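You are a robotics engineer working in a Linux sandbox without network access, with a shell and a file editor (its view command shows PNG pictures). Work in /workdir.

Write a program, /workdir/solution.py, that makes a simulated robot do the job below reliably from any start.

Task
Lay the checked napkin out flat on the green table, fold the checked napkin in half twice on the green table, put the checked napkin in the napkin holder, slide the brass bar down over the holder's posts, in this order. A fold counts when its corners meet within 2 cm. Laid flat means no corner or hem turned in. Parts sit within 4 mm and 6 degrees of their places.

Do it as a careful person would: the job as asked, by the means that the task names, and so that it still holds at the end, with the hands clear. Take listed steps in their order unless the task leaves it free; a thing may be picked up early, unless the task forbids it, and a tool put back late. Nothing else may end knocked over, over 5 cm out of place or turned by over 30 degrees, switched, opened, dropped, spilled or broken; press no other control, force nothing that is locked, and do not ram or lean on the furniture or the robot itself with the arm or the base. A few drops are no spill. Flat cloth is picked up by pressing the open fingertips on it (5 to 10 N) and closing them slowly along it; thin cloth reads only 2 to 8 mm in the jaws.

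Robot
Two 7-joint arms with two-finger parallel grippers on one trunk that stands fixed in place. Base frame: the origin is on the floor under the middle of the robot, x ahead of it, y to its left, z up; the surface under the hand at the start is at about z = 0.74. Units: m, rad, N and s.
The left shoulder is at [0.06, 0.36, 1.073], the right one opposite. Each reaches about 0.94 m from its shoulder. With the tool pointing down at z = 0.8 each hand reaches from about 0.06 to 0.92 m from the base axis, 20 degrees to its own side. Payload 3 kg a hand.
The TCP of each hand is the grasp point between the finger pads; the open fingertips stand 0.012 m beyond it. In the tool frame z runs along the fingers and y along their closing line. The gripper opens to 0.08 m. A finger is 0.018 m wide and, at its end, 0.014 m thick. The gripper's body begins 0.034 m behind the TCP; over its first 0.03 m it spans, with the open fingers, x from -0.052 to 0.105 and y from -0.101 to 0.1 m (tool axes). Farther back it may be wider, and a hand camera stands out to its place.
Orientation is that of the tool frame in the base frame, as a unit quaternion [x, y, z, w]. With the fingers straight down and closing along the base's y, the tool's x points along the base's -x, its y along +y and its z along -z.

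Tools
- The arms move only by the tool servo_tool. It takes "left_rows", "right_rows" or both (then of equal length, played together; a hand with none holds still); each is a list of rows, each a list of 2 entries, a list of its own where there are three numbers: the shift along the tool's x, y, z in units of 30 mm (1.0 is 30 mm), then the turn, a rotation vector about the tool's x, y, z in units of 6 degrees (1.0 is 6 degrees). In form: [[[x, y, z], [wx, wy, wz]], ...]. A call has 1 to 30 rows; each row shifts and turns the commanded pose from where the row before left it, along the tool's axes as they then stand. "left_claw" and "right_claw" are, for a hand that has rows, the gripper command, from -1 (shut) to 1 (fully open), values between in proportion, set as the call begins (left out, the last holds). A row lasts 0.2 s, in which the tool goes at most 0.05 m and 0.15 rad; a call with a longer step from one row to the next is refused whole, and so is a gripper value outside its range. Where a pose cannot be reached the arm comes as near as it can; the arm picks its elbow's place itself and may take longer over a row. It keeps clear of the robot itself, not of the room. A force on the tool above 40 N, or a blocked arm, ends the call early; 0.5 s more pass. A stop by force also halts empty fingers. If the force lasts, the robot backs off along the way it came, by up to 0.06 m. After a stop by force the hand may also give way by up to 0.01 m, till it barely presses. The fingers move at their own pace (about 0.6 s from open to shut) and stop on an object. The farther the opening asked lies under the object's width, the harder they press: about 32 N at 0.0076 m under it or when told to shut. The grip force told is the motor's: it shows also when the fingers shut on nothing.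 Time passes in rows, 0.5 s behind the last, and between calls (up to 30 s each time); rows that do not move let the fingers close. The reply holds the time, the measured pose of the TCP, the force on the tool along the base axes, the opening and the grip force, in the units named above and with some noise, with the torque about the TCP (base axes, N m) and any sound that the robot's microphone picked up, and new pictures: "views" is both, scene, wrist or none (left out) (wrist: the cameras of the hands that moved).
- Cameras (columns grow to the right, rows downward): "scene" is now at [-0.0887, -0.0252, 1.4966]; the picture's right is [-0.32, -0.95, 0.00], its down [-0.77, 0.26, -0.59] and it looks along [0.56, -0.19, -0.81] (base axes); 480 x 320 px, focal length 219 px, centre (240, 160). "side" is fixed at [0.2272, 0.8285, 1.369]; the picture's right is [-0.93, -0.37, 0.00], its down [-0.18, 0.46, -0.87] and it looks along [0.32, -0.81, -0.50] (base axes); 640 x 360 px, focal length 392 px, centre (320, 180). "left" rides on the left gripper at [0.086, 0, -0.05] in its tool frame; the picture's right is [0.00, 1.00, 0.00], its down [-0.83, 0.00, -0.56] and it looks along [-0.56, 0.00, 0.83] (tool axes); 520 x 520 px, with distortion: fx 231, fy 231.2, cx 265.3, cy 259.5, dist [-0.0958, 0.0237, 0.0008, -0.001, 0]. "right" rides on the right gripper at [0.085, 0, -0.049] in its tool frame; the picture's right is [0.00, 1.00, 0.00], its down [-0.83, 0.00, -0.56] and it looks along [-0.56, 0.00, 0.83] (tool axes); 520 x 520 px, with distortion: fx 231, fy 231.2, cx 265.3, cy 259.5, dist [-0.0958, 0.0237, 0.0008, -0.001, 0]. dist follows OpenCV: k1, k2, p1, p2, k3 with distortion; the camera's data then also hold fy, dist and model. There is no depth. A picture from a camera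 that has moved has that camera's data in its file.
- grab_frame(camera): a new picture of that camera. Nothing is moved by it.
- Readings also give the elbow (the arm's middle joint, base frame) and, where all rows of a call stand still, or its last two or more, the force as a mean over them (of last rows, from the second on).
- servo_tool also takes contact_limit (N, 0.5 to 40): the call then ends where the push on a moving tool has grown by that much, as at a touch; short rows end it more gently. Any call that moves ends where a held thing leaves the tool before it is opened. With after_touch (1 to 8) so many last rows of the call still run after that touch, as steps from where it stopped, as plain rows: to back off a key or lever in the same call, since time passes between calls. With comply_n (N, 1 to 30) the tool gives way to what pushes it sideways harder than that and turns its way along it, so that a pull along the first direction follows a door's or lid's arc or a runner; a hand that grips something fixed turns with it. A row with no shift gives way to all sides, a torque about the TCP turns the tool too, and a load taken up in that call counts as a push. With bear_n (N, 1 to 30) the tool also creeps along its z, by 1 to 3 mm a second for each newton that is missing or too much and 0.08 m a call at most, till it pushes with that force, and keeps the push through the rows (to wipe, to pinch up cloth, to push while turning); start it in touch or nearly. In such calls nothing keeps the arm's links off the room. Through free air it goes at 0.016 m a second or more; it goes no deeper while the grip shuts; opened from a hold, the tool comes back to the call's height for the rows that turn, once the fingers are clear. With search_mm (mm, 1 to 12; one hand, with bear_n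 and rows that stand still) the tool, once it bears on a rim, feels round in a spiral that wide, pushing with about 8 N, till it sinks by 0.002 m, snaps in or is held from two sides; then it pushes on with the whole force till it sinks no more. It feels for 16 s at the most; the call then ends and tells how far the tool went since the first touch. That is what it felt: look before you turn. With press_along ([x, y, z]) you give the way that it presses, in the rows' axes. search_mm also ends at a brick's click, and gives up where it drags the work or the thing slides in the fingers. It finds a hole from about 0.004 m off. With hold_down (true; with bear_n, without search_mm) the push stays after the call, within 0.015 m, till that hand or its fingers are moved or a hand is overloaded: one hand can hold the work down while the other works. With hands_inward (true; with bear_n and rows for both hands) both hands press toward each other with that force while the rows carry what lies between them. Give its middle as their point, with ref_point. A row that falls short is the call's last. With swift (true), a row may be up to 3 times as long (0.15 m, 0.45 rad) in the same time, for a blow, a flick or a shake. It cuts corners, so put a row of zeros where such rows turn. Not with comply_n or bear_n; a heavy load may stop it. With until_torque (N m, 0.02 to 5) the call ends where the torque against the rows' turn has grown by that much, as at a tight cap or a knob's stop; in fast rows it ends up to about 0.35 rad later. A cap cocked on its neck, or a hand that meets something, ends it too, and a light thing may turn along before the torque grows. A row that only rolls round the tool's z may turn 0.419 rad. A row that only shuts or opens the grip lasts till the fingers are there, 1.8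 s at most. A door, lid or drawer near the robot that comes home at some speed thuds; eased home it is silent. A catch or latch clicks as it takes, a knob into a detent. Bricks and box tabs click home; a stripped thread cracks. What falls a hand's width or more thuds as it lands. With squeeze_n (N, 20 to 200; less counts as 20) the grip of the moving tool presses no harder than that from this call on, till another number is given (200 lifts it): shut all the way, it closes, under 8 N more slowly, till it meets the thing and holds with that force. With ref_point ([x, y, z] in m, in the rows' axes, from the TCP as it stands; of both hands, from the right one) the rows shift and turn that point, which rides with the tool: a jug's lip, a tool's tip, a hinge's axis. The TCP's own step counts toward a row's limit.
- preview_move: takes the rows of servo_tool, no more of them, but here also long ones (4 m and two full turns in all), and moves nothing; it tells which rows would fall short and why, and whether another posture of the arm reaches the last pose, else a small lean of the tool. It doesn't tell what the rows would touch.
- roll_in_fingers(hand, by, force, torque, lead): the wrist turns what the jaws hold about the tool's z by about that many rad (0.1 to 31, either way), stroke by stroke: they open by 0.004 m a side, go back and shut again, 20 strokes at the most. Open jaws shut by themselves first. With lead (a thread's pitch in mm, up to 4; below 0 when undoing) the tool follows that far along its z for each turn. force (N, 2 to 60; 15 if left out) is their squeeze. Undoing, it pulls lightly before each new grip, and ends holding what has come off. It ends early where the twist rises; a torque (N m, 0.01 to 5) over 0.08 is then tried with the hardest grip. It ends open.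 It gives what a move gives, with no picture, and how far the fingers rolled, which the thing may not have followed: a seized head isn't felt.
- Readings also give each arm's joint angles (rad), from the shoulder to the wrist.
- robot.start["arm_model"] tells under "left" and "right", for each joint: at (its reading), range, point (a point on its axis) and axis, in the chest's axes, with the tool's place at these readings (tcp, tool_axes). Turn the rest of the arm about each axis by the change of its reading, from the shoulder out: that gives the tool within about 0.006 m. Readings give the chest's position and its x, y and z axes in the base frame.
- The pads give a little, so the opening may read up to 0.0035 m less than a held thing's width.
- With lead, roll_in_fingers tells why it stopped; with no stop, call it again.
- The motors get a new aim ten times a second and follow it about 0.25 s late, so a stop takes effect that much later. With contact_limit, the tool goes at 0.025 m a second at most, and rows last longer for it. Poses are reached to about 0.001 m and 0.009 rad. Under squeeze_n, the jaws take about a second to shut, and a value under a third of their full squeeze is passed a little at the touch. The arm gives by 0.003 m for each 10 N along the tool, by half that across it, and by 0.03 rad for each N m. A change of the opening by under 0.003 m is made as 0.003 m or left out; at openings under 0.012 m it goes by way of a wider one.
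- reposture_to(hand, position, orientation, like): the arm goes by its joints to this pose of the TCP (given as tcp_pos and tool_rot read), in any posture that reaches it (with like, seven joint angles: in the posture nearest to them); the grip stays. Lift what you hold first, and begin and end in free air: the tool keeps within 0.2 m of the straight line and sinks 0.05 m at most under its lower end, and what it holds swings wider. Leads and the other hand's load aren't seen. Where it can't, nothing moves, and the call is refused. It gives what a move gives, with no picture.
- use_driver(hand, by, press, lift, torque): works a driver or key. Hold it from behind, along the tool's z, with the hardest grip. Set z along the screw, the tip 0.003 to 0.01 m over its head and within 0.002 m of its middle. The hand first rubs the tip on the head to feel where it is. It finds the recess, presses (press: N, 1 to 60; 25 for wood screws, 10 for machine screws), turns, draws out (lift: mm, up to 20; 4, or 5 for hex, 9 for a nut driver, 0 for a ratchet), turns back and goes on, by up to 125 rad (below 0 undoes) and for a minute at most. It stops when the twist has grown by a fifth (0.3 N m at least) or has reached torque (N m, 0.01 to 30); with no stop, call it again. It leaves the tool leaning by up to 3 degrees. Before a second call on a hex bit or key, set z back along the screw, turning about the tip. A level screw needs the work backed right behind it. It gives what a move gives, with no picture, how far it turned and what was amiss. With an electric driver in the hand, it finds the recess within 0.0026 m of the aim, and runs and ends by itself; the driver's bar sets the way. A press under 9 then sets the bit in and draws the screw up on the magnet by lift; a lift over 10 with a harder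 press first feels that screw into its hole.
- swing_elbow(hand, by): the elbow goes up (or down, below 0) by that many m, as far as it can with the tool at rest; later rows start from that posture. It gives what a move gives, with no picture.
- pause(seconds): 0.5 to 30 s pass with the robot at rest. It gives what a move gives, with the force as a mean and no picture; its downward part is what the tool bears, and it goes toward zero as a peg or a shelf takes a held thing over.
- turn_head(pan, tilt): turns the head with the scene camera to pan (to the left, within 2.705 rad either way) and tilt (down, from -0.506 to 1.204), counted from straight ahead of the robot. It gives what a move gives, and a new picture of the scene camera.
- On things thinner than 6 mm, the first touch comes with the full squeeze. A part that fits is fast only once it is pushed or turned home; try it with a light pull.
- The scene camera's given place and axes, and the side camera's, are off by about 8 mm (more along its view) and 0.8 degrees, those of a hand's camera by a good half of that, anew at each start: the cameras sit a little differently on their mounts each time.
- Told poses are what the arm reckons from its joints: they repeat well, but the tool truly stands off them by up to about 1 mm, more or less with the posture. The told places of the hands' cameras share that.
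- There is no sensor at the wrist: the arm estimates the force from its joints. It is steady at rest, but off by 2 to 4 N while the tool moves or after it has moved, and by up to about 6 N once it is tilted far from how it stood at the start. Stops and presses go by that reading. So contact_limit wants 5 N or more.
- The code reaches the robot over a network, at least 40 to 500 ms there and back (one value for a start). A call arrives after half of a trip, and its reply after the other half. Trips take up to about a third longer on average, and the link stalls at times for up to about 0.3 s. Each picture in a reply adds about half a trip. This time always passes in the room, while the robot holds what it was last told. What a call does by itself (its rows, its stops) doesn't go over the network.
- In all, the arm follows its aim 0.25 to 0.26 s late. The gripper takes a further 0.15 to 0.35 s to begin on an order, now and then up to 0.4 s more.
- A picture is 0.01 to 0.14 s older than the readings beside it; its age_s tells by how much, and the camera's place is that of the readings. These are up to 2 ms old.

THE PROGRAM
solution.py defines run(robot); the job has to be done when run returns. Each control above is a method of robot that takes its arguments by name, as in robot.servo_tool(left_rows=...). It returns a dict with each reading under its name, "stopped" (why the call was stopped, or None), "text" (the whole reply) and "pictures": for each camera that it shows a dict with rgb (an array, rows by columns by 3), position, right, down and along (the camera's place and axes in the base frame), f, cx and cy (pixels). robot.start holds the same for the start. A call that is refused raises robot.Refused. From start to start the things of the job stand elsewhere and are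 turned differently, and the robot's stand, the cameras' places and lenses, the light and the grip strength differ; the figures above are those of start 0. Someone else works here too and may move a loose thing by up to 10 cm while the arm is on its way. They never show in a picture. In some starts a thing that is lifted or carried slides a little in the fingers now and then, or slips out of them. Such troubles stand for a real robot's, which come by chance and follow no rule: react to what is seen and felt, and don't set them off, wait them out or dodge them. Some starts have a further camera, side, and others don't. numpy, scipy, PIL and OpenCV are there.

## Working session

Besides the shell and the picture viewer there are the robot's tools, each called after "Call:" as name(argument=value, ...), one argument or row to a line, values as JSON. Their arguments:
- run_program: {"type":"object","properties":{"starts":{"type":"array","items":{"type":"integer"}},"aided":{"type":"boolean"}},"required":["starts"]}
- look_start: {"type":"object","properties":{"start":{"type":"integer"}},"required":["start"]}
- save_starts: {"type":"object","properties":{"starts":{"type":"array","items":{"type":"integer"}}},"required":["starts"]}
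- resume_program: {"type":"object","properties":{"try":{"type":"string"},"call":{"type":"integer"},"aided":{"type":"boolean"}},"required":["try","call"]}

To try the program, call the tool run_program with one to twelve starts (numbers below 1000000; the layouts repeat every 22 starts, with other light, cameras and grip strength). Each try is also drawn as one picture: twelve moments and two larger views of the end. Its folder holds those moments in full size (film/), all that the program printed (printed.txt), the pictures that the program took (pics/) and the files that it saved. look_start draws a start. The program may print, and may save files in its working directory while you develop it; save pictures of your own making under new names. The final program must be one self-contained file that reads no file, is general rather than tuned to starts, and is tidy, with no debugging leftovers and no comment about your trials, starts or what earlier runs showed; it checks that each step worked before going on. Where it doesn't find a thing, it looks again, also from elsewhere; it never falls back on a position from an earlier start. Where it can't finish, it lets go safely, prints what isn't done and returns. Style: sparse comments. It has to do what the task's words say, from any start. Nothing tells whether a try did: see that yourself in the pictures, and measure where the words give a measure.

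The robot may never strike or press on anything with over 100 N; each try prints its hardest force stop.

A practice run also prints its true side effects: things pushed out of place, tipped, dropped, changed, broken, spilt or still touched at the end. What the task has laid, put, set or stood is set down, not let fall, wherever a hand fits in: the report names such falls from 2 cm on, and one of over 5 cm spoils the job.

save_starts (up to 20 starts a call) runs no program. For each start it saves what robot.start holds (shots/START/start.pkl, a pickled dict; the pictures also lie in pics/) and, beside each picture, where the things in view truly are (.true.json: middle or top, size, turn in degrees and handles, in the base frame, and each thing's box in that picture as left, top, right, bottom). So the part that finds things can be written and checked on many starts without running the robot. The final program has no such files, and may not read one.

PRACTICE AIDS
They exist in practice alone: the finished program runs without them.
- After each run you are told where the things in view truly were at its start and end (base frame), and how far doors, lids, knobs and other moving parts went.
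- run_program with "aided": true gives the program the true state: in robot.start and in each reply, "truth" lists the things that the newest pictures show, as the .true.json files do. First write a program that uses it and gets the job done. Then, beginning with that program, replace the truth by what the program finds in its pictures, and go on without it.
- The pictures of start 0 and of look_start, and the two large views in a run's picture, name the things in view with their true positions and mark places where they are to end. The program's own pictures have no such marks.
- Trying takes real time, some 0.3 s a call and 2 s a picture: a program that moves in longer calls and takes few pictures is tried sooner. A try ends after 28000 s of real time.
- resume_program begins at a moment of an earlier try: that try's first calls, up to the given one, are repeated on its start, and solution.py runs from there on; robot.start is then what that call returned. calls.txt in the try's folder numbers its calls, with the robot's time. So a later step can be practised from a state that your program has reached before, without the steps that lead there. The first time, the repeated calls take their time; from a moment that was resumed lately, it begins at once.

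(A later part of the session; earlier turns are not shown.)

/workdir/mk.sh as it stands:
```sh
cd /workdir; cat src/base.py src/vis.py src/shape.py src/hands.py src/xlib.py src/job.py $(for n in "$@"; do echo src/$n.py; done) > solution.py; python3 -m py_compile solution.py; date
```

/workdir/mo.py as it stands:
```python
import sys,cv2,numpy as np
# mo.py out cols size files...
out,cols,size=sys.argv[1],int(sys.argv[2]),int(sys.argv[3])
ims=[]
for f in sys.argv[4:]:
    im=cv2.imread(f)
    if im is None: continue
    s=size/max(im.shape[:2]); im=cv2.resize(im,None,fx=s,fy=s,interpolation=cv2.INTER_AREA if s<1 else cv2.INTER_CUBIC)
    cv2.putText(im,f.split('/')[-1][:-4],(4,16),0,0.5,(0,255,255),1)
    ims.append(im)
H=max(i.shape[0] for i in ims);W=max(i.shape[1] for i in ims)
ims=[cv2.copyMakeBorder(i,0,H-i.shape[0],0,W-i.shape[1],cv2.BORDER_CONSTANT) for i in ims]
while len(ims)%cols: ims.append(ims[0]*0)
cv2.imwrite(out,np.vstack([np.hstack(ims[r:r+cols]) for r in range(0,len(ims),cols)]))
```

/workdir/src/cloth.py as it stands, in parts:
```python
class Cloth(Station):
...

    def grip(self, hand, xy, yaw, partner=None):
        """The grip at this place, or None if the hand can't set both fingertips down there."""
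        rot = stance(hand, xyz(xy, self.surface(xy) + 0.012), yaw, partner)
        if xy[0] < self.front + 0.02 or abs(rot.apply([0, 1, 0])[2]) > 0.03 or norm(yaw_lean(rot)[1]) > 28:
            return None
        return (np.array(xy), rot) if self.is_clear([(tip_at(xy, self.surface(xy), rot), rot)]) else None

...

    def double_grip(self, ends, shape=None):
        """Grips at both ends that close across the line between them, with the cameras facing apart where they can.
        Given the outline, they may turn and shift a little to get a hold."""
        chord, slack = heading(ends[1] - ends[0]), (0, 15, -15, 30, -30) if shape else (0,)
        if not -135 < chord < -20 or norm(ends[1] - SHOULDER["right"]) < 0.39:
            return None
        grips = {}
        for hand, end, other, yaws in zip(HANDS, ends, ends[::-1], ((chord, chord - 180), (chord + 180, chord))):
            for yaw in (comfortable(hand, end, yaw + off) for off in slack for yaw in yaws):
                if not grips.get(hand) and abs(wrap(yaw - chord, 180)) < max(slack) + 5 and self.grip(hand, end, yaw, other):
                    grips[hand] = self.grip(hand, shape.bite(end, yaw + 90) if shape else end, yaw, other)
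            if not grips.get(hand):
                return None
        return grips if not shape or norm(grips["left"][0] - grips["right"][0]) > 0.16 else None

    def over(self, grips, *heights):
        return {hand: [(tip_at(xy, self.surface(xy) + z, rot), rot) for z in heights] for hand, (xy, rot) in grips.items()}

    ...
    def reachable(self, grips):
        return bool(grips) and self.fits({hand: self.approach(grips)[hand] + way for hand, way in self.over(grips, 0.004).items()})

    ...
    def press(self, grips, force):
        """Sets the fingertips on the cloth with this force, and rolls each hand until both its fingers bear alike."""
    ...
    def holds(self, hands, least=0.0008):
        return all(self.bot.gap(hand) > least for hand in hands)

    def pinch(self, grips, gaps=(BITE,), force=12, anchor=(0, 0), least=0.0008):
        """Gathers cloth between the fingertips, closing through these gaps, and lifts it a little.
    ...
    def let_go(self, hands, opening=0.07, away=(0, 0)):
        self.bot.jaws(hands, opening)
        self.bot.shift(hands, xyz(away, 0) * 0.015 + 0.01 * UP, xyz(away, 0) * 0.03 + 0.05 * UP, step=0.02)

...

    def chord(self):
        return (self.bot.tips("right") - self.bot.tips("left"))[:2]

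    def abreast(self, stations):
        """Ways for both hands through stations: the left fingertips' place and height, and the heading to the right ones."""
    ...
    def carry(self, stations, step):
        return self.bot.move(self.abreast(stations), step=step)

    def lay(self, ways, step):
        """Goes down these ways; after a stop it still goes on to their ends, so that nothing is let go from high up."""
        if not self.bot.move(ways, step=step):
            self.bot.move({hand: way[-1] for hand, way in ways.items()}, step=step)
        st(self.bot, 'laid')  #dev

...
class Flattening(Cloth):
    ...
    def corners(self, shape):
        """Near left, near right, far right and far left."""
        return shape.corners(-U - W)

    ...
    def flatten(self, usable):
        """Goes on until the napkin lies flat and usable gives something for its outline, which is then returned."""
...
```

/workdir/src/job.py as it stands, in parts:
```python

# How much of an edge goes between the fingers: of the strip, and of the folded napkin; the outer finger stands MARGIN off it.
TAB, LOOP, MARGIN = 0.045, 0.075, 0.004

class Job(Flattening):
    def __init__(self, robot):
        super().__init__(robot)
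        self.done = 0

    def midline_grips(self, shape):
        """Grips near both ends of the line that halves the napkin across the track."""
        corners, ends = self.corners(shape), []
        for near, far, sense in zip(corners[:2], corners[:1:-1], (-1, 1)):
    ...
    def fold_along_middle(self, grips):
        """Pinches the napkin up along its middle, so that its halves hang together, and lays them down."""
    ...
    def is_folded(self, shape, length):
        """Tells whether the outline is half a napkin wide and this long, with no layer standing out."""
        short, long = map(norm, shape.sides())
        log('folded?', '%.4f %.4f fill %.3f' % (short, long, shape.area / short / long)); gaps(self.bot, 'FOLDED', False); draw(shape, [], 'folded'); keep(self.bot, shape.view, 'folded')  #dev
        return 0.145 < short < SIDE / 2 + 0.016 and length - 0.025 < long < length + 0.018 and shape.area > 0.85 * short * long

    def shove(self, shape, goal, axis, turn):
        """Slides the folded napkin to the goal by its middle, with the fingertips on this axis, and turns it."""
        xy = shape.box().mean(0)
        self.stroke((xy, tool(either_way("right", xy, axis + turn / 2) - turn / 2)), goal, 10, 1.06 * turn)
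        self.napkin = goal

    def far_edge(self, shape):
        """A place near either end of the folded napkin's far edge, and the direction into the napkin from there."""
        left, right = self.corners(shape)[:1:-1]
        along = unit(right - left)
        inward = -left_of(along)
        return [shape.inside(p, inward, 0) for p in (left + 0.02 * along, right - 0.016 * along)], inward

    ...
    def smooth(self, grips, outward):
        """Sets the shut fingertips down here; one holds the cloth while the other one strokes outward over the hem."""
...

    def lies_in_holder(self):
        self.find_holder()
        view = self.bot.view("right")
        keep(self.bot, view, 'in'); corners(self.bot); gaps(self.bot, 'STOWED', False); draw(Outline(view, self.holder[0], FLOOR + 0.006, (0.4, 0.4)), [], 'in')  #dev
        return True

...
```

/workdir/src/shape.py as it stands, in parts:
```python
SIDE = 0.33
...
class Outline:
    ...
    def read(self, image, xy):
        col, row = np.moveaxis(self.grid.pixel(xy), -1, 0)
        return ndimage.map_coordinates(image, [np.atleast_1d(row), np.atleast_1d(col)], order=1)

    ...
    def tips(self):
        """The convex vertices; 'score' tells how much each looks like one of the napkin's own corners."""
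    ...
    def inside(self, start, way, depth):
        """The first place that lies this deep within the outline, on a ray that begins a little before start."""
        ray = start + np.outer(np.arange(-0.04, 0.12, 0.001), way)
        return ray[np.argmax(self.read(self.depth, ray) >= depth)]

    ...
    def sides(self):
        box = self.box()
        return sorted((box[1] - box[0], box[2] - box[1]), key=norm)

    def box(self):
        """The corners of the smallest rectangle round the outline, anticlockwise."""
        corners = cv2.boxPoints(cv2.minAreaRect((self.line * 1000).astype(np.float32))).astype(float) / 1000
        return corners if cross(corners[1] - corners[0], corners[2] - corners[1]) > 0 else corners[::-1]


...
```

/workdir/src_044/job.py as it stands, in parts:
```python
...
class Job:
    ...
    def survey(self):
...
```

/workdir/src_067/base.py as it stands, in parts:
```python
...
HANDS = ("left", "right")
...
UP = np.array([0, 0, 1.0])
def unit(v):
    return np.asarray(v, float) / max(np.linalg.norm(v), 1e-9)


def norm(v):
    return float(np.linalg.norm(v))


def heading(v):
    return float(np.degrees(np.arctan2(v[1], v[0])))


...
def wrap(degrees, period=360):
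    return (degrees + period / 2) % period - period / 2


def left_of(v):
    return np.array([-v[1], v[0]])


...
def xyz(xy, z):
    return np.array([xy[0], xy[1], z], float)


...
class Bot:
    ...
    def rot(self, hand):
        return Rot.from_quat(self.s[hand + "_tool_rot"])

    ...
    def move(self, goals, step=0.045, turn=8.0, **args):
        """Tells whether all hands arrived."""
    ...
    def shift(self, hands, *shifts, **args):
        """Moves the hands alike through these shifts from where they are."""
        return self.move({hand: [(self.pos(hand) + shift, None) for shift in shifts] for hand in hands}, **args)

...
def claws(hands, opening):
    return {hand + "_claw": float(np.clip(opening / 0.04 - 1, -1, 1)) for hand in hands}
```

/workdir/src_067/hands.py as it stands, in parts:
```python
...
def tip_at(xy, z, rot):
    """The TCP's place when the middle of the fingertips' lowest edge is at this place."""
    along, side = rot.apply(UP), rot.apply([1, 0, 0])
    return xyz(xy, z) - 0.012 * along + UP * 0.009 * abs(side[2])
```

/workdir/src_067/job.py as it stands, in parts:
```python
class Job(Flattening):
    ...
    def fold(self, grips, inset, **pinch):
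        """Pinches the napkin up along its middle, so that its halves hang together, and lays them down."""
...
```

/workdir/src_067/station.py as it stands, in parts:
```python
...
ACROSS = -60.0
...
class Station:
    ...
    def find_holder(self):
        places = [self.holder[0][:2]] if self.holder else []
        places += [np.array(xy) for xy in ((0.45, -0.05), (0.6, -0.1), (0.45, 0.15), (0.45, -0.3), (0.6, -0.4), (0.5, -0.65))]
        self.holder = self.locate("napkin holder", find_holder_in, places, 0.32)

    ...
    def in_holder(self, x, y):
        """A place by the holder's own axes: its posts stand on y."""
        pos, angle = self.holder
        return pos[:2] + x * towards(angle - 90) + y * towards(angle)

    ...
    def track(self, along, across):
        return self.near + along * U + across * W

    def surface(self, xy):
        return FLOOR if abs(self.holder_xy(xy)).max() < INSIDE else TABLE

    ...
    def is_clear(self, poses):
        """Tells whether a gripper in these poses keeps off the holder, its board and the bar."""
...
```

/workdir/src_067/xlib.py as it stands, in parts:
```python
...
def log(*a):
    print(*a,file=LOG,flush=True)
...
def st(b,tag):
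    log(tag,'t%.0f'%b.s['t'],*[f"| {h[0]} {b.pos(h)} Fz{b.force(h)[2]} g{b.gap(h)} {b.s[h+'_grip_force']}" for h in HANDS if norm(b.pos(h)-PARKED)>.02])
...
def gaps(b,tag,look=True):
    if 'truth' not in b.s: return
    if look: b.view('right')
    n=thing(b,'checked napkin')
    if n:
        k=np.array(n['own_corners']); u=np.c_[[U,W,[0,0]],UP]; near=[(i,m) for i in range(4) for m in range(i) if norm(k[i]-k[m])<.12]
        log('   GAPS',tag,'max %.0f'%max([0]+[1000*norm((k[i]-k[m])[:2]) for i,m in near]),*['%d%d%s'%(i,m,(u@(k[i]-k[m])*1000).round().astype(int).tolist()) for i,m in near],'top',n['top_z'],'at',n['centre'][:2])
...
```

Call:
resume_program(
  try="068_start2",
  call=298,
  aided=true,
)

```text
start 2: the program ran to its end; ended at 694 s after 40 calls; force stops 0; side effects: none; picture: runs/077_start2/film.png
truly, at the start (base frame, m): checked napkin middle [0.547, -0.731, 0.76], its own corners [[0.65, -0.701, 0.741], [0.567, -0.777, 0.741], [0.573, -0.781, 0.778], [0.492, -0.62, 0.741]], 26% lying open; green table top [0.596, -0.3, 0.74], turned -90.0 degrees; napkin holder top [0.442, -0.02, 0.756], turned -90.0 degrees; brass bar middle [0.277, -0.02, 0.757], turned -90.0 degrees; napkin holder middle [0.442, -0.02, 0.784], turned -90.0 degrees; slim maple board middle [0.405, -0.02, 0.745], turned -90.0 degrees
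truly, at the end (base frame, m): checked napkin middle [0.472, -0.355, 0.745], its own corners [[0.362, -0.329, 0.741], [0.37, -0.329, 0.741], [0.366, -0.339, 0.751], [0.367, -0.338, 0.749]], 24% lying open; green table top [0.596, -0.3, 0.74], turned -90.0 degrees; napkin holder top [0.442, -0.02, 0.756], turned -90.0 degrees; brass bar middle [0.277, -0.02, 0.757], turned -90.0 degrees; napkin holder middle [0.442, -0.02, 0.784], turned -90.0 degrees
```

Call:
resume_program(
  try="068_start2",
  call=298,
  aided=true,
)

```text
start 2: the program ran to its end; ended at 700 s after 47 calls; force stops 0; side effects: none; picture: runs/078_start2/film.png
truly, at the start (base frame, m): checked napkin middle [0.547, -0.731, 0.76], its own corners [[0.65, -0.701, 0.741], [0.567, -0.777, 0.741], [0.573, -0.781, 0.778], [0.492, -0.62, 0.741]], 26% lying open; green table top [0.596, -0.3, 0.74], turned -90.0 degrees; napkin holder top [0.442, -0.02, 0.756], turned -90.0 degrees; brass bar middle [0.277, -0.02, 0.757], turned -90.0 degrees; napkin holder middle [0.442, -0.02, 0.784], turned -90.0 degrees; slim maple board middle [0.405, -0.02, 0.745], turned -90.0 degrees
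truly, at the end (base frame, m): checked napkin middle [0.449, -0.371, 0.743], its own corners [[0.34, -0.349, 0.741], [0.343, -0.347, 0.741], [0.348, -0.345, 0.749], [0.345, -0.359, 0.753]], 26% lying open; green table top [0.596, -0.3, 0.74], turned -90.0 degrees; napkin holder top [0.442, -0.02, 0.756], turned -90.0 degrees; brass bar middle [0.277, -0.02, 0.757], turned -90.0 degrees; napkin holder middle [0.442, -0.02, 0.784], turned -90.0 degrees
```

```bash
cd /workdir; cat runs/{077,078}_start2/log.txt | grep -vE 'K call|REPOS' | cut -c1-170; python3 mo.py v/a.png 6 240 runs/077_start2/s*.png runs/077_start2/d*.png runs/078_start2/s*.png  runs/078_start2/d*.png
```

```text
=== VARIANT rev(j)
   AT start [165, -15, 1] [174, -13, 1] [170, -10, 10] [168, -9, 10] tips [-211, -589, 258] top 0.756 max 9
touch2 [  4. -12.] t648 | l [ 0.465 -0.288  0.758] Fz9.7 g0.0731 0.1 | r [ 0.53  -0.408  0.757] Fz10.6 g0.0731 0.1
   !! 14 servo_tool 657.6 stopped in row 4 (left hand): the held thing left the tool; the commanded pose is now the measured one
   AT shut [169, -21, 1] [178, -20, 1] [175, -14, 11] [162, -20, 9] tips [81, 2, 7] top 0.773 max 16
shut t661 | l [ 0.438 -0.303  0.758] Fz6.1 g0.0049 43.3 | r [ 0.501 -0.423  0.757] Fz5.8 g0.0049 9.6
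lift t663 | l [ 0.419 -0.312  0.787] Fz2.9 g0.0049 42.7 | r [ 0.482 -0.433  0.786] Fz0.2 g0.0049 8.8
   AT hang [174, -18, 72] [176, -24, 69] [185, -16, 74] [194, -20, 93] tips [166, 2, 173] top 0.938 max 19
laid t671 | l [ 0.495 -0.271  0.77 ] Fz2.9 g0.0049 43.4 | r [ 0.557 -0.39   0.771] Fz0.5 g0.0049 8.0
   AT laid [102, -27, 1] [108, -32, 1] [109, -22, 10] [92, -28, 9] tips [15, 0, 19] top 0.785 max 18
down t674 | l [ 0.496 -0.272  0.76 ] Fz9.6 g0.0049 43.1 | r [ 0.558 -0.39   0.758] Fz3.2 g0.0049 8.4
opened t686 | l [ 0.464 -0.288  0.759] Fz8.2 g0.0801 0.0 | r [ 0.523 -0.407  0.757] Fz3.1 g0.0801 0.0
   AT open [153, -10, 1] [160, -14, 1] [161, -4, 8] [163, -2, 11] tips [51, 0, 7] top 0.766 max 13
folded? 0.1652 0.1773 fill 0.918
   GAPS FOLDED max 11 10[7, 4, 0] 20[-2, 11, 10] 21[-8, 7, 10] 30[0, 10, 8] 31[-7, 6, 8] 32[1, 0, -2] top 0.766 at [0.472, -0.355]
   AT end [153, -10, 1] [160, -14, 1] [160, -4, 9] [161, -3, 11] tips [-208, -590, 258] top 0.766 max 11
=== VARIANT rev(j,on=-.004,opening=.079)
   AT start [165, -15, 1] [174, -13, 1] [170, -10, 10] [168, -9, 10] tips [-211, -589, 258] top 0.756 max 9
touch6 [-33.  22.] t653 | l [ 0.478 -0.282  0.757] Fz9.0 g0.0798 0.0 | r [ 0.541 -0.402  0.755] Fz11.2 g0.0798 0.0
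   AT shut [169, -14, 1] [178, -12, 1] [174, -8, 11] [168, -11, 10] tips [71, 3, 6] top 0.776 max 10
shut t668 | l [ 0.447 -0.299  0.758] Fz12.4 g0.0066 23.6 | r [ 0.508 -0.418  0.756] Fz7.6 g0.0084 5.0
lift t669 | l [ 0.426 -0.308  0.78 ] Fz1.6 g0.0059 22.2 | r [ 0.489 -0.428  0.784] Fz0.7 g0.0038 34.8
   AT hang [156, -3, 53] [156, -3, 49] [169, 4, 53] [172, -10, 71] tips [155, 1, 173] top 0.943 max 18
laid t678 | l [ 0.504 -0.268  0.771] Fz2.7 g0.0059 21.8 | r [ 0.568 -0.387  0.77 ] Fz2.4 g0.0038 34.5
   AT laid [116, -9, 1] [119, -10, 1] [117, 4, 13] [106, -9, 10] tips [6, 1, 19] top 0.79 max 17
down t681 | l [ 0.504 -0.268  0.758] Fz6.3 g0.0063 22.2 | r [ 0.568 -0.388  0.757] Fz4.0 g0.0038 34.8
opened t691 | l [ 0.47  -0.284  0.758] Fz5.7 g0.0794 0.0 | r [ 0.534 -0.405  0.757] Fz2.0 g0.0798 0.0
   AT open [185, -7, 1] [189, -6, 1] [189, 5, 13] [180, -6, 9] tips [43, 0, 7] top 0.756 max 14
folded? 0.1730 0.1742 fill 0.966
   GAPS FOLDED max 14 10[4, 0, 0] 20[9, 1, 8] 21[5, 1, 8] 30[-1, 11, 12] 31[-4, 11, 12] 32[-10, 11, 4] top 0.756 at [0.449, -0.371]
   AT end [185, -7, 1] [189, -6, 1] [189, 5, 13] [180, -6, 9] tips [-209, -589, 259] top 0.756 max 14
```

View /workdir/v/a.png

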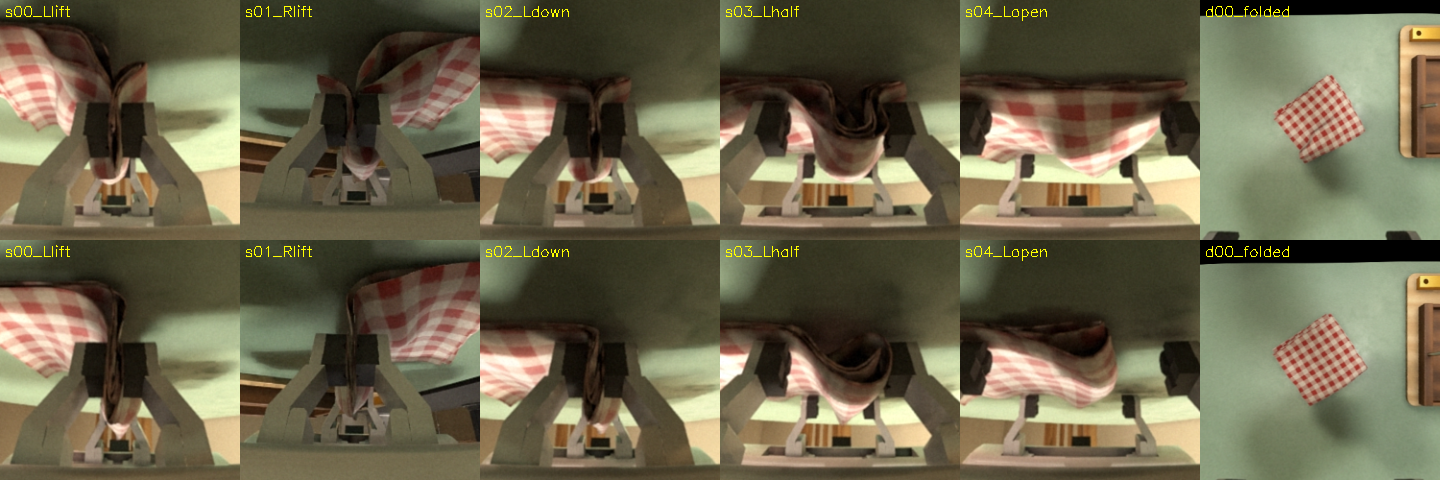

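```bash
cd /workdir; python3 - <<'E'
s=open('src/job.py').read()
a,b=s.index("    def far_edge"),s.index("    def lies_in_holder")
new='''    def far_edge(self, shape, inset):
        """A place near either end of the folded napkin's far edge, and the direction into the napkin from there."""
        left, right = self.corners(shape)[:1:-1]
        along = unit(right - left)
        inward = -left_of(along)
        return [shape.inside(p, inward, 0) for p in (left + inset * along, right - 0.016 * along)], inward

    def edge_grips(self, edge, inward, span):
        """Grips whose outer and inner fingers stand so far inside this edge."""
        grips = self.double_grip([p + np.mean(span) * inward for p in edge], slide=np.ptp(span) / 2 * inward)
        return grips if self.reachable(grips) else None

    def gather_edge(self, grips, inward, span):
        """Pushes the edge against the inner fingers, so that all layers rise in one loop."""
        return self.pinch(grips, np.arange(np.ptp(span), 0.012, -0.012), 10, inward, 0.0022)

    def strip_place(self):
        """The place for the strip's middle, as far out as both hands can reach its far end."""
        for along, across in ((0.22, 0.105), (0.21, 0.1), (0.2, 0.095), (0.185, 0.09), (0.17, 0.09)):
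            if self.edge_grips([self.track(along + SIDE / 2 + 0.012, across + side) for side in (-0.06, 0.07)], -U, END):
                break
        log('   place', along)  #dev
        return self.track(along, across)

    def fold_over(self, shape, grips, edge, inward):
        """Lays the strip's far end on its near end, and smooths the hem down."""
        if not self.gather_edge(grips, inward, END):
            return False
        bot, across = self.bot, heading(self.chord())
        chord = np.mean([shape.inside(p + SIDE * inward, -inward, 0) - p for p in edge], 0)
        along, half, held = unit(chord), norm(chord) / 2, END[1]
        top, end = half - held - 0.015, 2 * half - held + 0.002
        way = ((held + 0.045, 0.05), (half - 0.02, top), (half + 0.02, top), (end - 0.035, 0.05), (end, 0.012))
        self.lay(self.abreast([(edge[0] + s * along, z, across) for s, z in way]), 0.02)
        self.napkin = np.mean(edge, 0) + 0.75 * chord
        self.let_go(HANDS, 0.03)
        tilt = Rot.from_rotvec(xyz(-2 * left_of(along), 0), degrees=True)
        grips = {hand: (bot.tips(hand)[:2] - 0.03 * along, tilt * bot.rot(hand)) for hand in HANDS}
        bot.move(self.over(grips, 0.04), **claws(grips, 0.004))
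        bot.move(self.over(grips, 0.02, 0.012), step=0.012)
        self.smooth(grips, along, 6)
        return True

    def fold_twice(self):
        """Tells whether both folds were made."""
        self.done = 0
        grips = self.flatten(self.midline_grips)
        self.done = 1
        if not self.fold_along_middle(grips):
            return False
        for _ in range(7):
            shape = self.survey()
            if not self.is_folded(shape, SIDE):
                return False
            axis = heading(shape.sides()[1])
            turn = wrap(heading(U) - axis - 45, 180) + 45
            edge, inward = self.far_edge(shape, 0.027)
            grips = abs(turn) < 15 and self.edge_grips(edge, inward, END)
            if not grips:
                self.shove(shape, self.strip_place(), axis, turn)
                self.trailing = -W
            elif self.fold_over(shape, grips, edge, inward):
                return True
        return False

    def stow(self):
        """Takes the folded napkin by its last fold and lays it into the holder; tells whether it lies there."""
        self.find_holder()
        for _ in range(4):
            shape = self.survey()
            if not self.is_folded(shape, SIDE / 2):
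                return False
            self.done = 2
            edge, inward = self.far_edge(shape, 0.022)
            grips = self.edge_grips(edge, inward, CREASE)
            if not grips:
                self.shove(shape, self.track(0.16, 0.11), heading(inward), wrap(heading(-U) - heading(inward)))
            elif self.gather_edge(grips, inward, CREASE):
                return self.bring(shape.box().mean(0), inward) and self.lies_in_holder()
        return False

    def bring(self, middle, inward):
        """Carries what both hands hold into the holder, or back on the table if a hand loses it."""
        bot, left, along = self.bot, self.bot.tips("left")[:2], unit(self.chord())
        lift = [(left + s * inward, z, heading(along)) for s, z in ((0.03, 0.08), (0.04, 0.22))]
        way = ((-0.078, 0.22), (-0.078, 0.146), (-0.073, 0.124), (-0.038, 0.111), (0.002, 0.079), (0.042, 0.047), (0.072, 0.032))
        stations = [(self.in_holder((left - middle) @ along, y), z, self.holder[1] - 90) for y, z in way]
        held = self.carry(lift + stations[:1], 0.025) and self.holds(HANDS)
        gaps(self.bot, 'over')  #dev
        if not held:
            stations = [(self.track(s, 0.05), z, ACROSS) for s, z in ((0.12, 0.22), (0.12, 0.16), (0.2, 0.08), (0.28, 0.016))]
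        self.lay(self.abreast(stations), 0.015)
        gaps(self.bot, 'laid')  #dev
        self.napkin, trailing = bot.tips("left")[:2] + self.chord() / 2, -left_of(unit(self.chord()))
        self.smooth({hand: (bot.tips(hand)[:2], bot.rot(hand)) for hand in HANDS}, trailing, 9)
        bot.shift(HANDS, 0.04 * UP)
        return held

'''
s=s[:a]+new+s[b:]
a,b=s.index("# How much"),s.index("class Job")
s=s[:a]+'''# How far inside the edge the outer and the inner finger stand: at the strip's end, and at the crease of the second fold.
END, CREASE = (-0.004, 0.047), (0.012, 0.08)


'''+s[b:]
open('src/job.py','w').write(s)
s=open('src/cloth.py').read()
s=s.replace('''    def chord(self):''','''    def smooth(self, grips, way, force):
        """Sets the shut fingertips down and opens them: one holds the cloth, while the other strokes it this way."""
        self.press(grips, force)
        for opening in np.linspace(0.004, 0.08, 6)[1:]:
            self.bot.shift(grips, *np.outer((0.3, 0.7, 1, 1), xyz(way, 0)) * 0.0076, **claws(grips, opening))
        st(self.bot, 'smoothed')  #dev
        self.bot.shift(grips, 0.05 * UP)

    def chord(self):''')
s=s.replace("def grip(self, hand, xy, yaw, partner=None):\n        \"\"\"The grip at this place, or None if the hand can't set both fingertips down there.\"\"\"","def grip(self, hand, xy, yaw, partner=None, slide=0):\n        \"\"\"The grip at this place, or None if the hand can't set both fingertips down there and then slide so far.\"\"\"")
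s=s.replace("self.is_clear([(tip_at(xy, self.surface(xy), rot), rot)])","self.is_clear([(tip_at(p, self.surface(xy), rot), rot) for p in (xy, xy + slide)])")
s=s.replace("def double_grip(self, ends, shape=None):","def double_grip(self, ends, shape=None, slide=0):").replace("and self.grip(hand, end, yaw, other):","and self.grip(hand, end, yaw, other, slide):")
open('src/cloth.py','w').write(s)
E
python3 mk.py moves=40 real=2700 guard; cat seq.py | head -3 >/dev/null
```

```text
(no output)
```

Call:
run_program(
  starts=[0,1,2,3,4,5,6,7,8,9,10,11],
  aided=true,
)

```text
start 0: the program ran to its end; ended at 627 s after 340 calls; force stops 2, the hardest at 40 N; side effects: none; picture: runs/079_start0/film.png
truly, at the start (base frame, m): checked napkin middle [0.598, -0.769, 0.763], its own corners [[0.69, -0.733, 0.741], [0.639, -0.831, 0.746], [0.643, -0.822, 0.763], [0.462, -0.673, 0.743]], 22% lying open; green table top [0.646, -0.3, 0.74], turned -90.0 degrees; napkin holder top [0.492, -0.02, 0.756], turned -90.0 degrees; brass bar middle [0.327, -0.02, 0.757], turned -90.0 degrees; napkin holder middle [0.492, -0.02, 0.784], turned -90.0 degrees; slim maple board middle [0.455, -0.02, 0.745], turned -90.0 degrees
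truly, at the end (base frame, m): checked napkin middle [0.485, -0.001, 0.762], its own corners [[0.394, -0.055, 0.758], [0.396, -0.047, 0.757], [0.416, -0.097, 0.757], [0.413, -0.07, 0.758]], 25% lying open; green table top [0.646, -0.3, 0.74], turned -90.0 degrees; napkin holder top [0.492, -0.02, 0.756], turned -90.0 degrees; brass bar middle [0.492, -0.019, 0.781], turned -90.0 degrees; napkin holder middle [0.492, -0.02, 0.784], turned -90.0 degrees; slim maple board middle [0.455, -0.02, 0.745], turned -90.0 degrees

start 1: the program ran to its end; ended at 1295 s after 700 calls; force stops 7, the hardest at 40 N; side effects: none; picture: runs/079_start1/film.png
truly, at the start (base frame, m): checked napkin middle [0.519, -0.756, 0.76], its own corners [[0.61, -0.705, 0.741], [0.564, -0.824, 0.752], [0.56, -0.811, 0.757], [0.453, -0.69, 0.741]], 25% lying open; green table top [0.596, -0.35, 0.74], turned -90.0 degrees; napkin holder top [0.442, -0.07, 0.756], turned -90.0 degrees; brass bar middle [0.277, -0.07, 0.757], turned -90.0 degrees; napkin holder middle [0.442, -0.07, 0.784], turned -90.0 degrees; slim maple board middle [0.405, -0.07, 0.745], turned -90.0 degrees
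truly, at the end (base frame, m): checked napkin middle [0.481, -0.522, 0.743], its own corners [[0.685, -0.628, 0.744], [0.489, -0.674, 0.741], [0.319, -0.402, 0.747], [0.562, -0.318, 0.748]], 81% lying open; green table top [0.596, -0.35, 0.74], turned -90.0 degrees; napkin holder top [0.44, -0.068, 0.756], turned -90.0 degrees; brass bar middle [0.277, -0.07, 0.757], turned -90.0 degrees
Stopped: the napkin did not come to lie flat. Not done: laying the napkin flat, folding it twice, putting it in the holder, sliding the bar over the posts.

start 2: the program ran to its end; ended at 1519 s after 747 calls; force stops 4, the hardest at 40 N; side effects: none; picture: runs/079_start2/film.png
truly, at the start (base frame, m): checked napkin middle [0.547, -0.731, 0.76], its own corners [[0.65, -0.701, 0.741], [0.567, -0.777, 0.741], [0.573, -0.781, 0.778], [0.492, -0.62, 0.741]], 26% lying open; green table top [0.596, -0.3, 0.74], turned -90.0 degrees; napkin holder top [0.442, -0.02, 0.756], turned -90.0 degrees; brass bar middle [0.277, -0.02, 0.757], turned -90.0 degrees; napkin holder middle [0.442, -0.02, 0.784], turned -90.0 degrees; slim maple board middle [0.405, -0.02, 0.745], turned -90.0 degrees
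truly, at the end (base frame, m): checked napkin middle [0.474, -0.444, 0.742], its own corners [[0.293, -0.352, 0.741], [0.468, -0.617, 0.748], [0.69, -0.513, 0.747], [0.526, -0.226, 0.741]], 85% lying open; green table top [0.596, -0.3, 0.74], turned -90.0 degrees; napkin holder top [0.442, -0.02, 0.756], turned -90.0 degrees; brass bar middle [0.277, -0.02, 0.757], turned -90.0 degrees; napkin holder middle [0.442, -0.02, 0.784], turned -90.0 degrees
Stopped: the napkin did not come to lie flat. Not done: laying the napkin flat, folding it twice, putting it in the holder, sliding the bar over the posts.

start 3: the program ran to its end; ended at 1339 s after 697 calls; force stops 0; side effects: none; picture: runs/079_start3/film.png
truly, at the start (base frame, m): checked napkin middle [0.598, -0.76, 0.76], its own corners [[0.698, -0.708, 0.741], [0.639, -0.82, 0.741], [0.624, -0.823, 0.756], [0.471, -0.656, 0.741]], 29% lying open; green table top [0.596, -0.3, 0.74], turned -90.0 degrees; napkin holder top [0.442, -0.02, 0.756], turned -90.0 degrees; brass bar middle [0.277, -0.02, 0.757], turned -90.0 degrees; napkin holder middle [0.442, -0.02, 0.784], turned -90.0 degrees; slim maple board middle [0.405, -0.02, 0.745], turned -90.0 degrees
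truly, at the end (base frame, m): checked napkin middle [0.557, -0.475, 0.749], its own corners [[0.561, -0.396, 0.741], [0.432, -0.29, 0.741], [0.561, -0.448, 0.741], [0.613, -0.616, 0.766]], 53% lying open; green table top [0.596, -0.3, 0.74], turned -90.0 degrees; napkin holder top [0.442, -0.02, 0.756], turned -90.0 degrees; brass bar middle [0.277, -0.02, 0.757], turned -90.0 degrees; napkin holder middle [0.442, -0.02, 0.784], turned -90.0 degrees
Stopped: the napkin did not come to lie flat. Not done: laying the napkin flat, folding it twice, putting it in the holder, sliding the bar over the posts.

start 4: the program ran to its end; ended at 1326 s after 708 calls; force stops 4, the hardest at 40 N; side effects: none; picture: runs/079_start4/film.png
truly, at the start (base frame, m): checked napkin middle [0.512, -0.759, 0.76], its own corners [[0.605, -0.699, 0.741], [0.573, -0.81, 0.742], [0.557, -0.847, 0.756], [0.433, -0.661, 0.741]], 26% lying open; green table top [0.596, -0.35, 0.74], turned -90.0 degrees; napkin holder top [0.442, -0.07, 0.756], turned -90.0 degrees; brass bar middle [0.258, 0.023, 0.757], turned -99.0 degrees; napkin holder middle [0.442, -0.07, 0.784], turned -90.0 degrees; slim maple board middle [0.405, -0.07, 0.745], turned -90.0 degrees
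truly, at the end (base frame, m): checked napkin middle [0.566, -0.458, 0.743], its own corners [[0.663, -0.252, 0.743], [0.744, -0.554, 0.754], [0.482, -0.666, 0.741], [0.368, -0.37, 0.757]], 92% lying open; green table top [0.596, -0.35, 0.74], turned -90.0 degrees; napkin holder top [0.442, -0.07, 0.756], turned -90.0 degrees; brass bar middle [0.258, 0.023, 0.757], turned -99.0 degrees
Stopped: the napkin did not come to lie flat. Not done: laying the napkin flat, folding it twice, putting it in the holder, sliding the bar over the posts.

start 5: the program ran to its end; ended at 1422 s after 777 calls; force stops 8, the hardest at 40 N; side effects: none; picture: runs/079_start5/film.png
truly, at the start (base frame, m): checked napkin middle [0.522, -0.798, 0.762], its own corners [[0.618, -0.765, 0.741], [0.561, -0.866, 0.741], [0.542, -0.876, 0.783], [0.425, -0.684, 0.741]], 27% lying open; green table top [0.596, -0.35, 0.74], turned -90.0 degrees; napkin holder top [0.442, -0.07, 0.756], turned -90.0 degrees; brass bar middle [0.277, -0.07, 0.757], turned -90.0 degrees; napkin holder middle [0.442, -0.07, 0.784], turned -90.0 degrees; slim maple board middle [0.405, -0.07, 0.745], turned -90.0 degrees
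truly, at the end (base frame, m): checked napkin middle [0.589, -0.588, 0.752], its own corners [[0.572, -0.415, 0.741], [0.579, -0.679, 0.759], [0.615, -0.687, 0.767], [0.636, -0.477, 0.743]], 34% lying open; green table top [0.596, -0.35, 0.74], turned -90.0 degrees; napkin holder top [0.442, -0.07, 0.756], turned -90.0 degrees; brass bar middle [0.277, -0.07, 0.757], turned -90.0 degrees
Stopped: the napkin did not come to lie flat. Not done: laying the napkin flat, folding it twice, putting it in the holder, sliding the bar over the posts.

start 6: the program ran to its end; ended at 1281 s after 699 calls; force stops 13, the hardest at 40 N; side effects: none; picture: runs/079_start6/film.png
truly, at the start (base frame, m): checked napkin middle [0.574, -0.739, 0.761], its own corners [[0.666, -0.684, 0.743], [0.623, -0.794, 0.74], [0.603, -0.833, 0.766], [0.486, -0.656, 0.741]], 23% lying open; green table top [0.646, -0.3, 0.74], turned -90.0 degrees; napkin holder top [0.492, -0.02, 0.756], turned -90.0 degrees; brass bar middle [0.315, 0.0, 0.757], turned -94.0 degrees; napkin holder middle [0.492, -0.02, 0.784], turned -90.0 degrees; slim maple board middle [0.455, -0.02, 0.745], turned -90.0 degrees
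truly, at the end (base frame, m): checked napkin middle [0.751, -0.339, 0.746], its own corners [[0.808, -0.532, 0.744], [0.669, -0.398, 0.75], [0.631, -0.204, 0.749], [0.742, -0.439, 0.741]], 36% lying open; green table top [0.646, -0.3, 0.74], turned -90.0 degrees; napkin holder top [0.492, -0.019, 0.756], turned -90.0 degrees; brass bar middle [0.315, 0.0, 0.757], turned -94.0 degrees
Stopped: the napkin did not come to lie flat. Not done: laying the napkin flat, folding it twice, putting it in the holder, sliding the bar over the posts.

start 7: the program ran to its end; ended at 1320 s after 694 calls; force stops 13, the hardest at 40 N; side effects: none; picture: runs/079_start7/film.png
truly, at the start (base frame, m): checked napkin middle [0.591, -0.734, 0.761], its own corners [[0.691, -0.693, 0.741], [0.62, -0.771, 0.74], [0.615, -0.762, 0.786], [0.457, -0.628, 0.741]], 29% lying open; green table top [0.596, -0.3, 0.74], turned -90.0 degrees; napkin holder top [0.442, -0.02, 0.756], turned -90.0 degrees; brass bar middle [0.267, 0.074, 0.757], turned -103.0 degrees; napkin holder middle [0.442, -0.02, 0.784], turned -90.0 degrees; slim maple board middle [0.405, -0.02, 0.745], turned -90.0 degrees
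truly, at the end (base frame, m): checked napkin middle [0.552, -0.524, 0.752], its own corners [[0.566, -0.469, 0.741], [0.501, -0.393, 0.741], [0.49, -0.464, 0.741], [0.592, -0.631, 0.742]], 33% lying open; green table top [0.596, -0.3, 0.74], turned -90.0 degrees; napkin holder top [0.442, -0.02, 0.756], turned -90.0 degrees; brass bar middle [0.267, 0.074, 0.757], turned -102.0 degrees
Stopped: the napkin did not come to lie flat. Not done: laying the napkin flat, folding it twice, putting it in the holder, sliding the bar over the posts.

start 8: the program ran to its end; ended at 1549 s after 873 calls; force stops 26, the hardest at 40 N; side effects: none; picture: runs/079_start8/film.png
truly, at the start (base frame, m): checked napkin middle [0.583, -0.72, 0.763], its own corners [[0.674, -0.669, 0.741], [0.669, -0.782, 0.741], [0.634, -0.823, 0.755], [0.493, -0.645, 0.741]], 27% lying open; green table top [0.646, -0.3, 0.74], turned -90.0 degrees; napkin holder top [0.492, -0.02, 0.756], turned -90.0 degrees; brass bar middle [0.327, -0.02, 0.757], turned -90.0 degrees; napkin holder middle [0.492, -0.02, 0.784], turned -90.0 degrees; slim maple board middle [0.455, -0.02, 0.745], turned -90.0 degrees
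truly, at the end (base frame, m): checked napkin middle [0.485, -0.374, 0.743], its own corners [[0.592, -0.221, 0.741], [0.587, -0.226, 0.741], [0.305, -0.396, 0.741], [0.323, -0.399, 0.756]], 50% lying open; green table top [0.646, -0.3, 0.74], turned -90.0 degrees; napkin holder top [0.492, -0.02, 0.756], turned -90.0 degrees; brass bar middle [0.327, -0.02, 0.757], turned -90.0 degrees
Stopped: the napkin did not come to lie flat. Not done: laying the napkin flat, folding it twice, putting it in the holder, sliding the bar over the posts.

start 9: the program ran to its end; ended at 1500 s after 805 calls; force stops 15, the hardest at 40 N; side effects: none; picture: runs/079_start9/film.png
truly, at the start (base frame, m): checked napkin middle [0.631, -0.789, 0.763], its own corners [[0.723, -0.776, 0.747], [0.648, -0.866, 0.741], [0.667, -0.858, 0.761], [0.587, -0.676, 0.741]], 21% lying open; green table top [0.596, -0.35, 0.74], turned -90.0 degrees; napkin holder top [0.442, -0.07, 0.756], turned -90.0 degrees; brass bar middle [0.277, -0.07, 0.757], turned -90.0 degrees; napkin holder middle [0.442, -0.07, 0.784], turned -90.0 degrees; slim maple board middle [0.405, -0.07, 0.745], turned -90.0 degrees
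truly, at the end (base frame, m): checked napkin middle [0.455, -0.497, 0.744], its own corners [[0.439, -0.707, 0.741], [0.284, -0.435, 0.741], [0.502, -0.275, 0.741], [0.645, -0.555, 0.758]], 84% lying open; green table top [0.596, -0.35, 0.74], turned -90.0 degrees; napkin holder top [0.442, -0.07, 0.756], turned -90.0 degrees; brass bar middle [0.277, -0.07, 0.757], turned -90.0 degrees
Stopped: the napkin did not come to lie flat. Not done: laying the napkin flat, folding it twice, putting it in the holder, sliding the bar over the posts.

start 10: the program ran to its end; ended at 1442 s after 770 calls; force stops 12, the hardest at 40 N; side effects: none; picture: runs/079_start10/film.png
truly, at the start (base frame, m): checked napkin middle [0.623, -0.721, 0.76], its own corners [[0.719, -0.656, 0.741], [0.673, -0.779, 0.757], [0.659, -0.769, 0.754], [0.512, -0.626, 0.741]], 28% lying open; green table top [0.646, -0.3, 0.74], turned -90.0 degrees; napkin holder top [0.492, -0.02, 0.756], turned -90.0 degrees; brass bar middle [0.316, 0.005, 0.757], turned -76.0 degrees; napkin holder middle [0.492, -0.02, 0.784], turned -90.0 degrees; slim maple board middle [0.455, -0.02, 0.745], turned -90.0 degrees
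truly, at the end (base frame, m): checked napkin middle [0.539, -0.388, 0.742], its own corners [[0.536, -0.171, 0.75], [0.752, -0.411, 0.749], [0.572, -0.587, 0.741], [0.425, -0.325, 0.741]], 79% lying open; green table top [0.646, -0.3, 0.74], turned -90.0 degrees; napkin holder top [0.492, -0.02, 0.756], turned -90.0 degrees; brass bar middle [0.316, 0.005, 0.757], turned -76.0 degrees
Stopped: the napkin did not come to lie flat. Not done: laying the napkin flat, folding it twice, putting it in the holder, sliding the bar over the posts.

start 11: the program ran to its end; ended at 812 s after 404 calls; force stops 0; side effects: none; picture: runs/079_start11/film.png
truly, at the start (base frame, m): checked napkin middle [0.56, -0.775, 0.759], its own corners [[0.645, -0.724, 0.741], [0.623, -0.835, 0.761], [0.604, -0.877, 0.741], [0.488, -0.697, 0.741]], 27% lying open; green table top [0.596, -0.35, 0.74], turned -90.0 degrees; napkin holder top [0.442, -0.07, 0.756], turned -90.0 degrees; brass bar middle [0.277, -0.07, 0.757], turned -90.0 degrees; napkin holder middle [0.442, -0.07, 0.784], turned -90.0 degrees; slim maple board middle [0.405, -0.07, 0.745], turned -90.0 degrees
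truly, at the end (base frame, m): checked napkin middle [0.445, -0.067, 0.763], its own corners [[0.365, -0.115, 0.757], [0.365, -0.14, 0.759], [0.364, -0.139, 0.76], [0.414, -0.128, 0.757]], 22% lying open; green table top [0.596, -0.35, 0.74], turned -90.0 degrees; napkin holder top [0.442, -0.07, 0.756], turned -90.0 degrees; brass bar middle [0.441, -0.069, 0.781], turned -90.0 degrees; napkin holder middle [0.442, -0.07, 0.784], turned -90.0 degrees; slim maple board middle [0.405, -0.07, 0.745], turned -90.0 degrees
```

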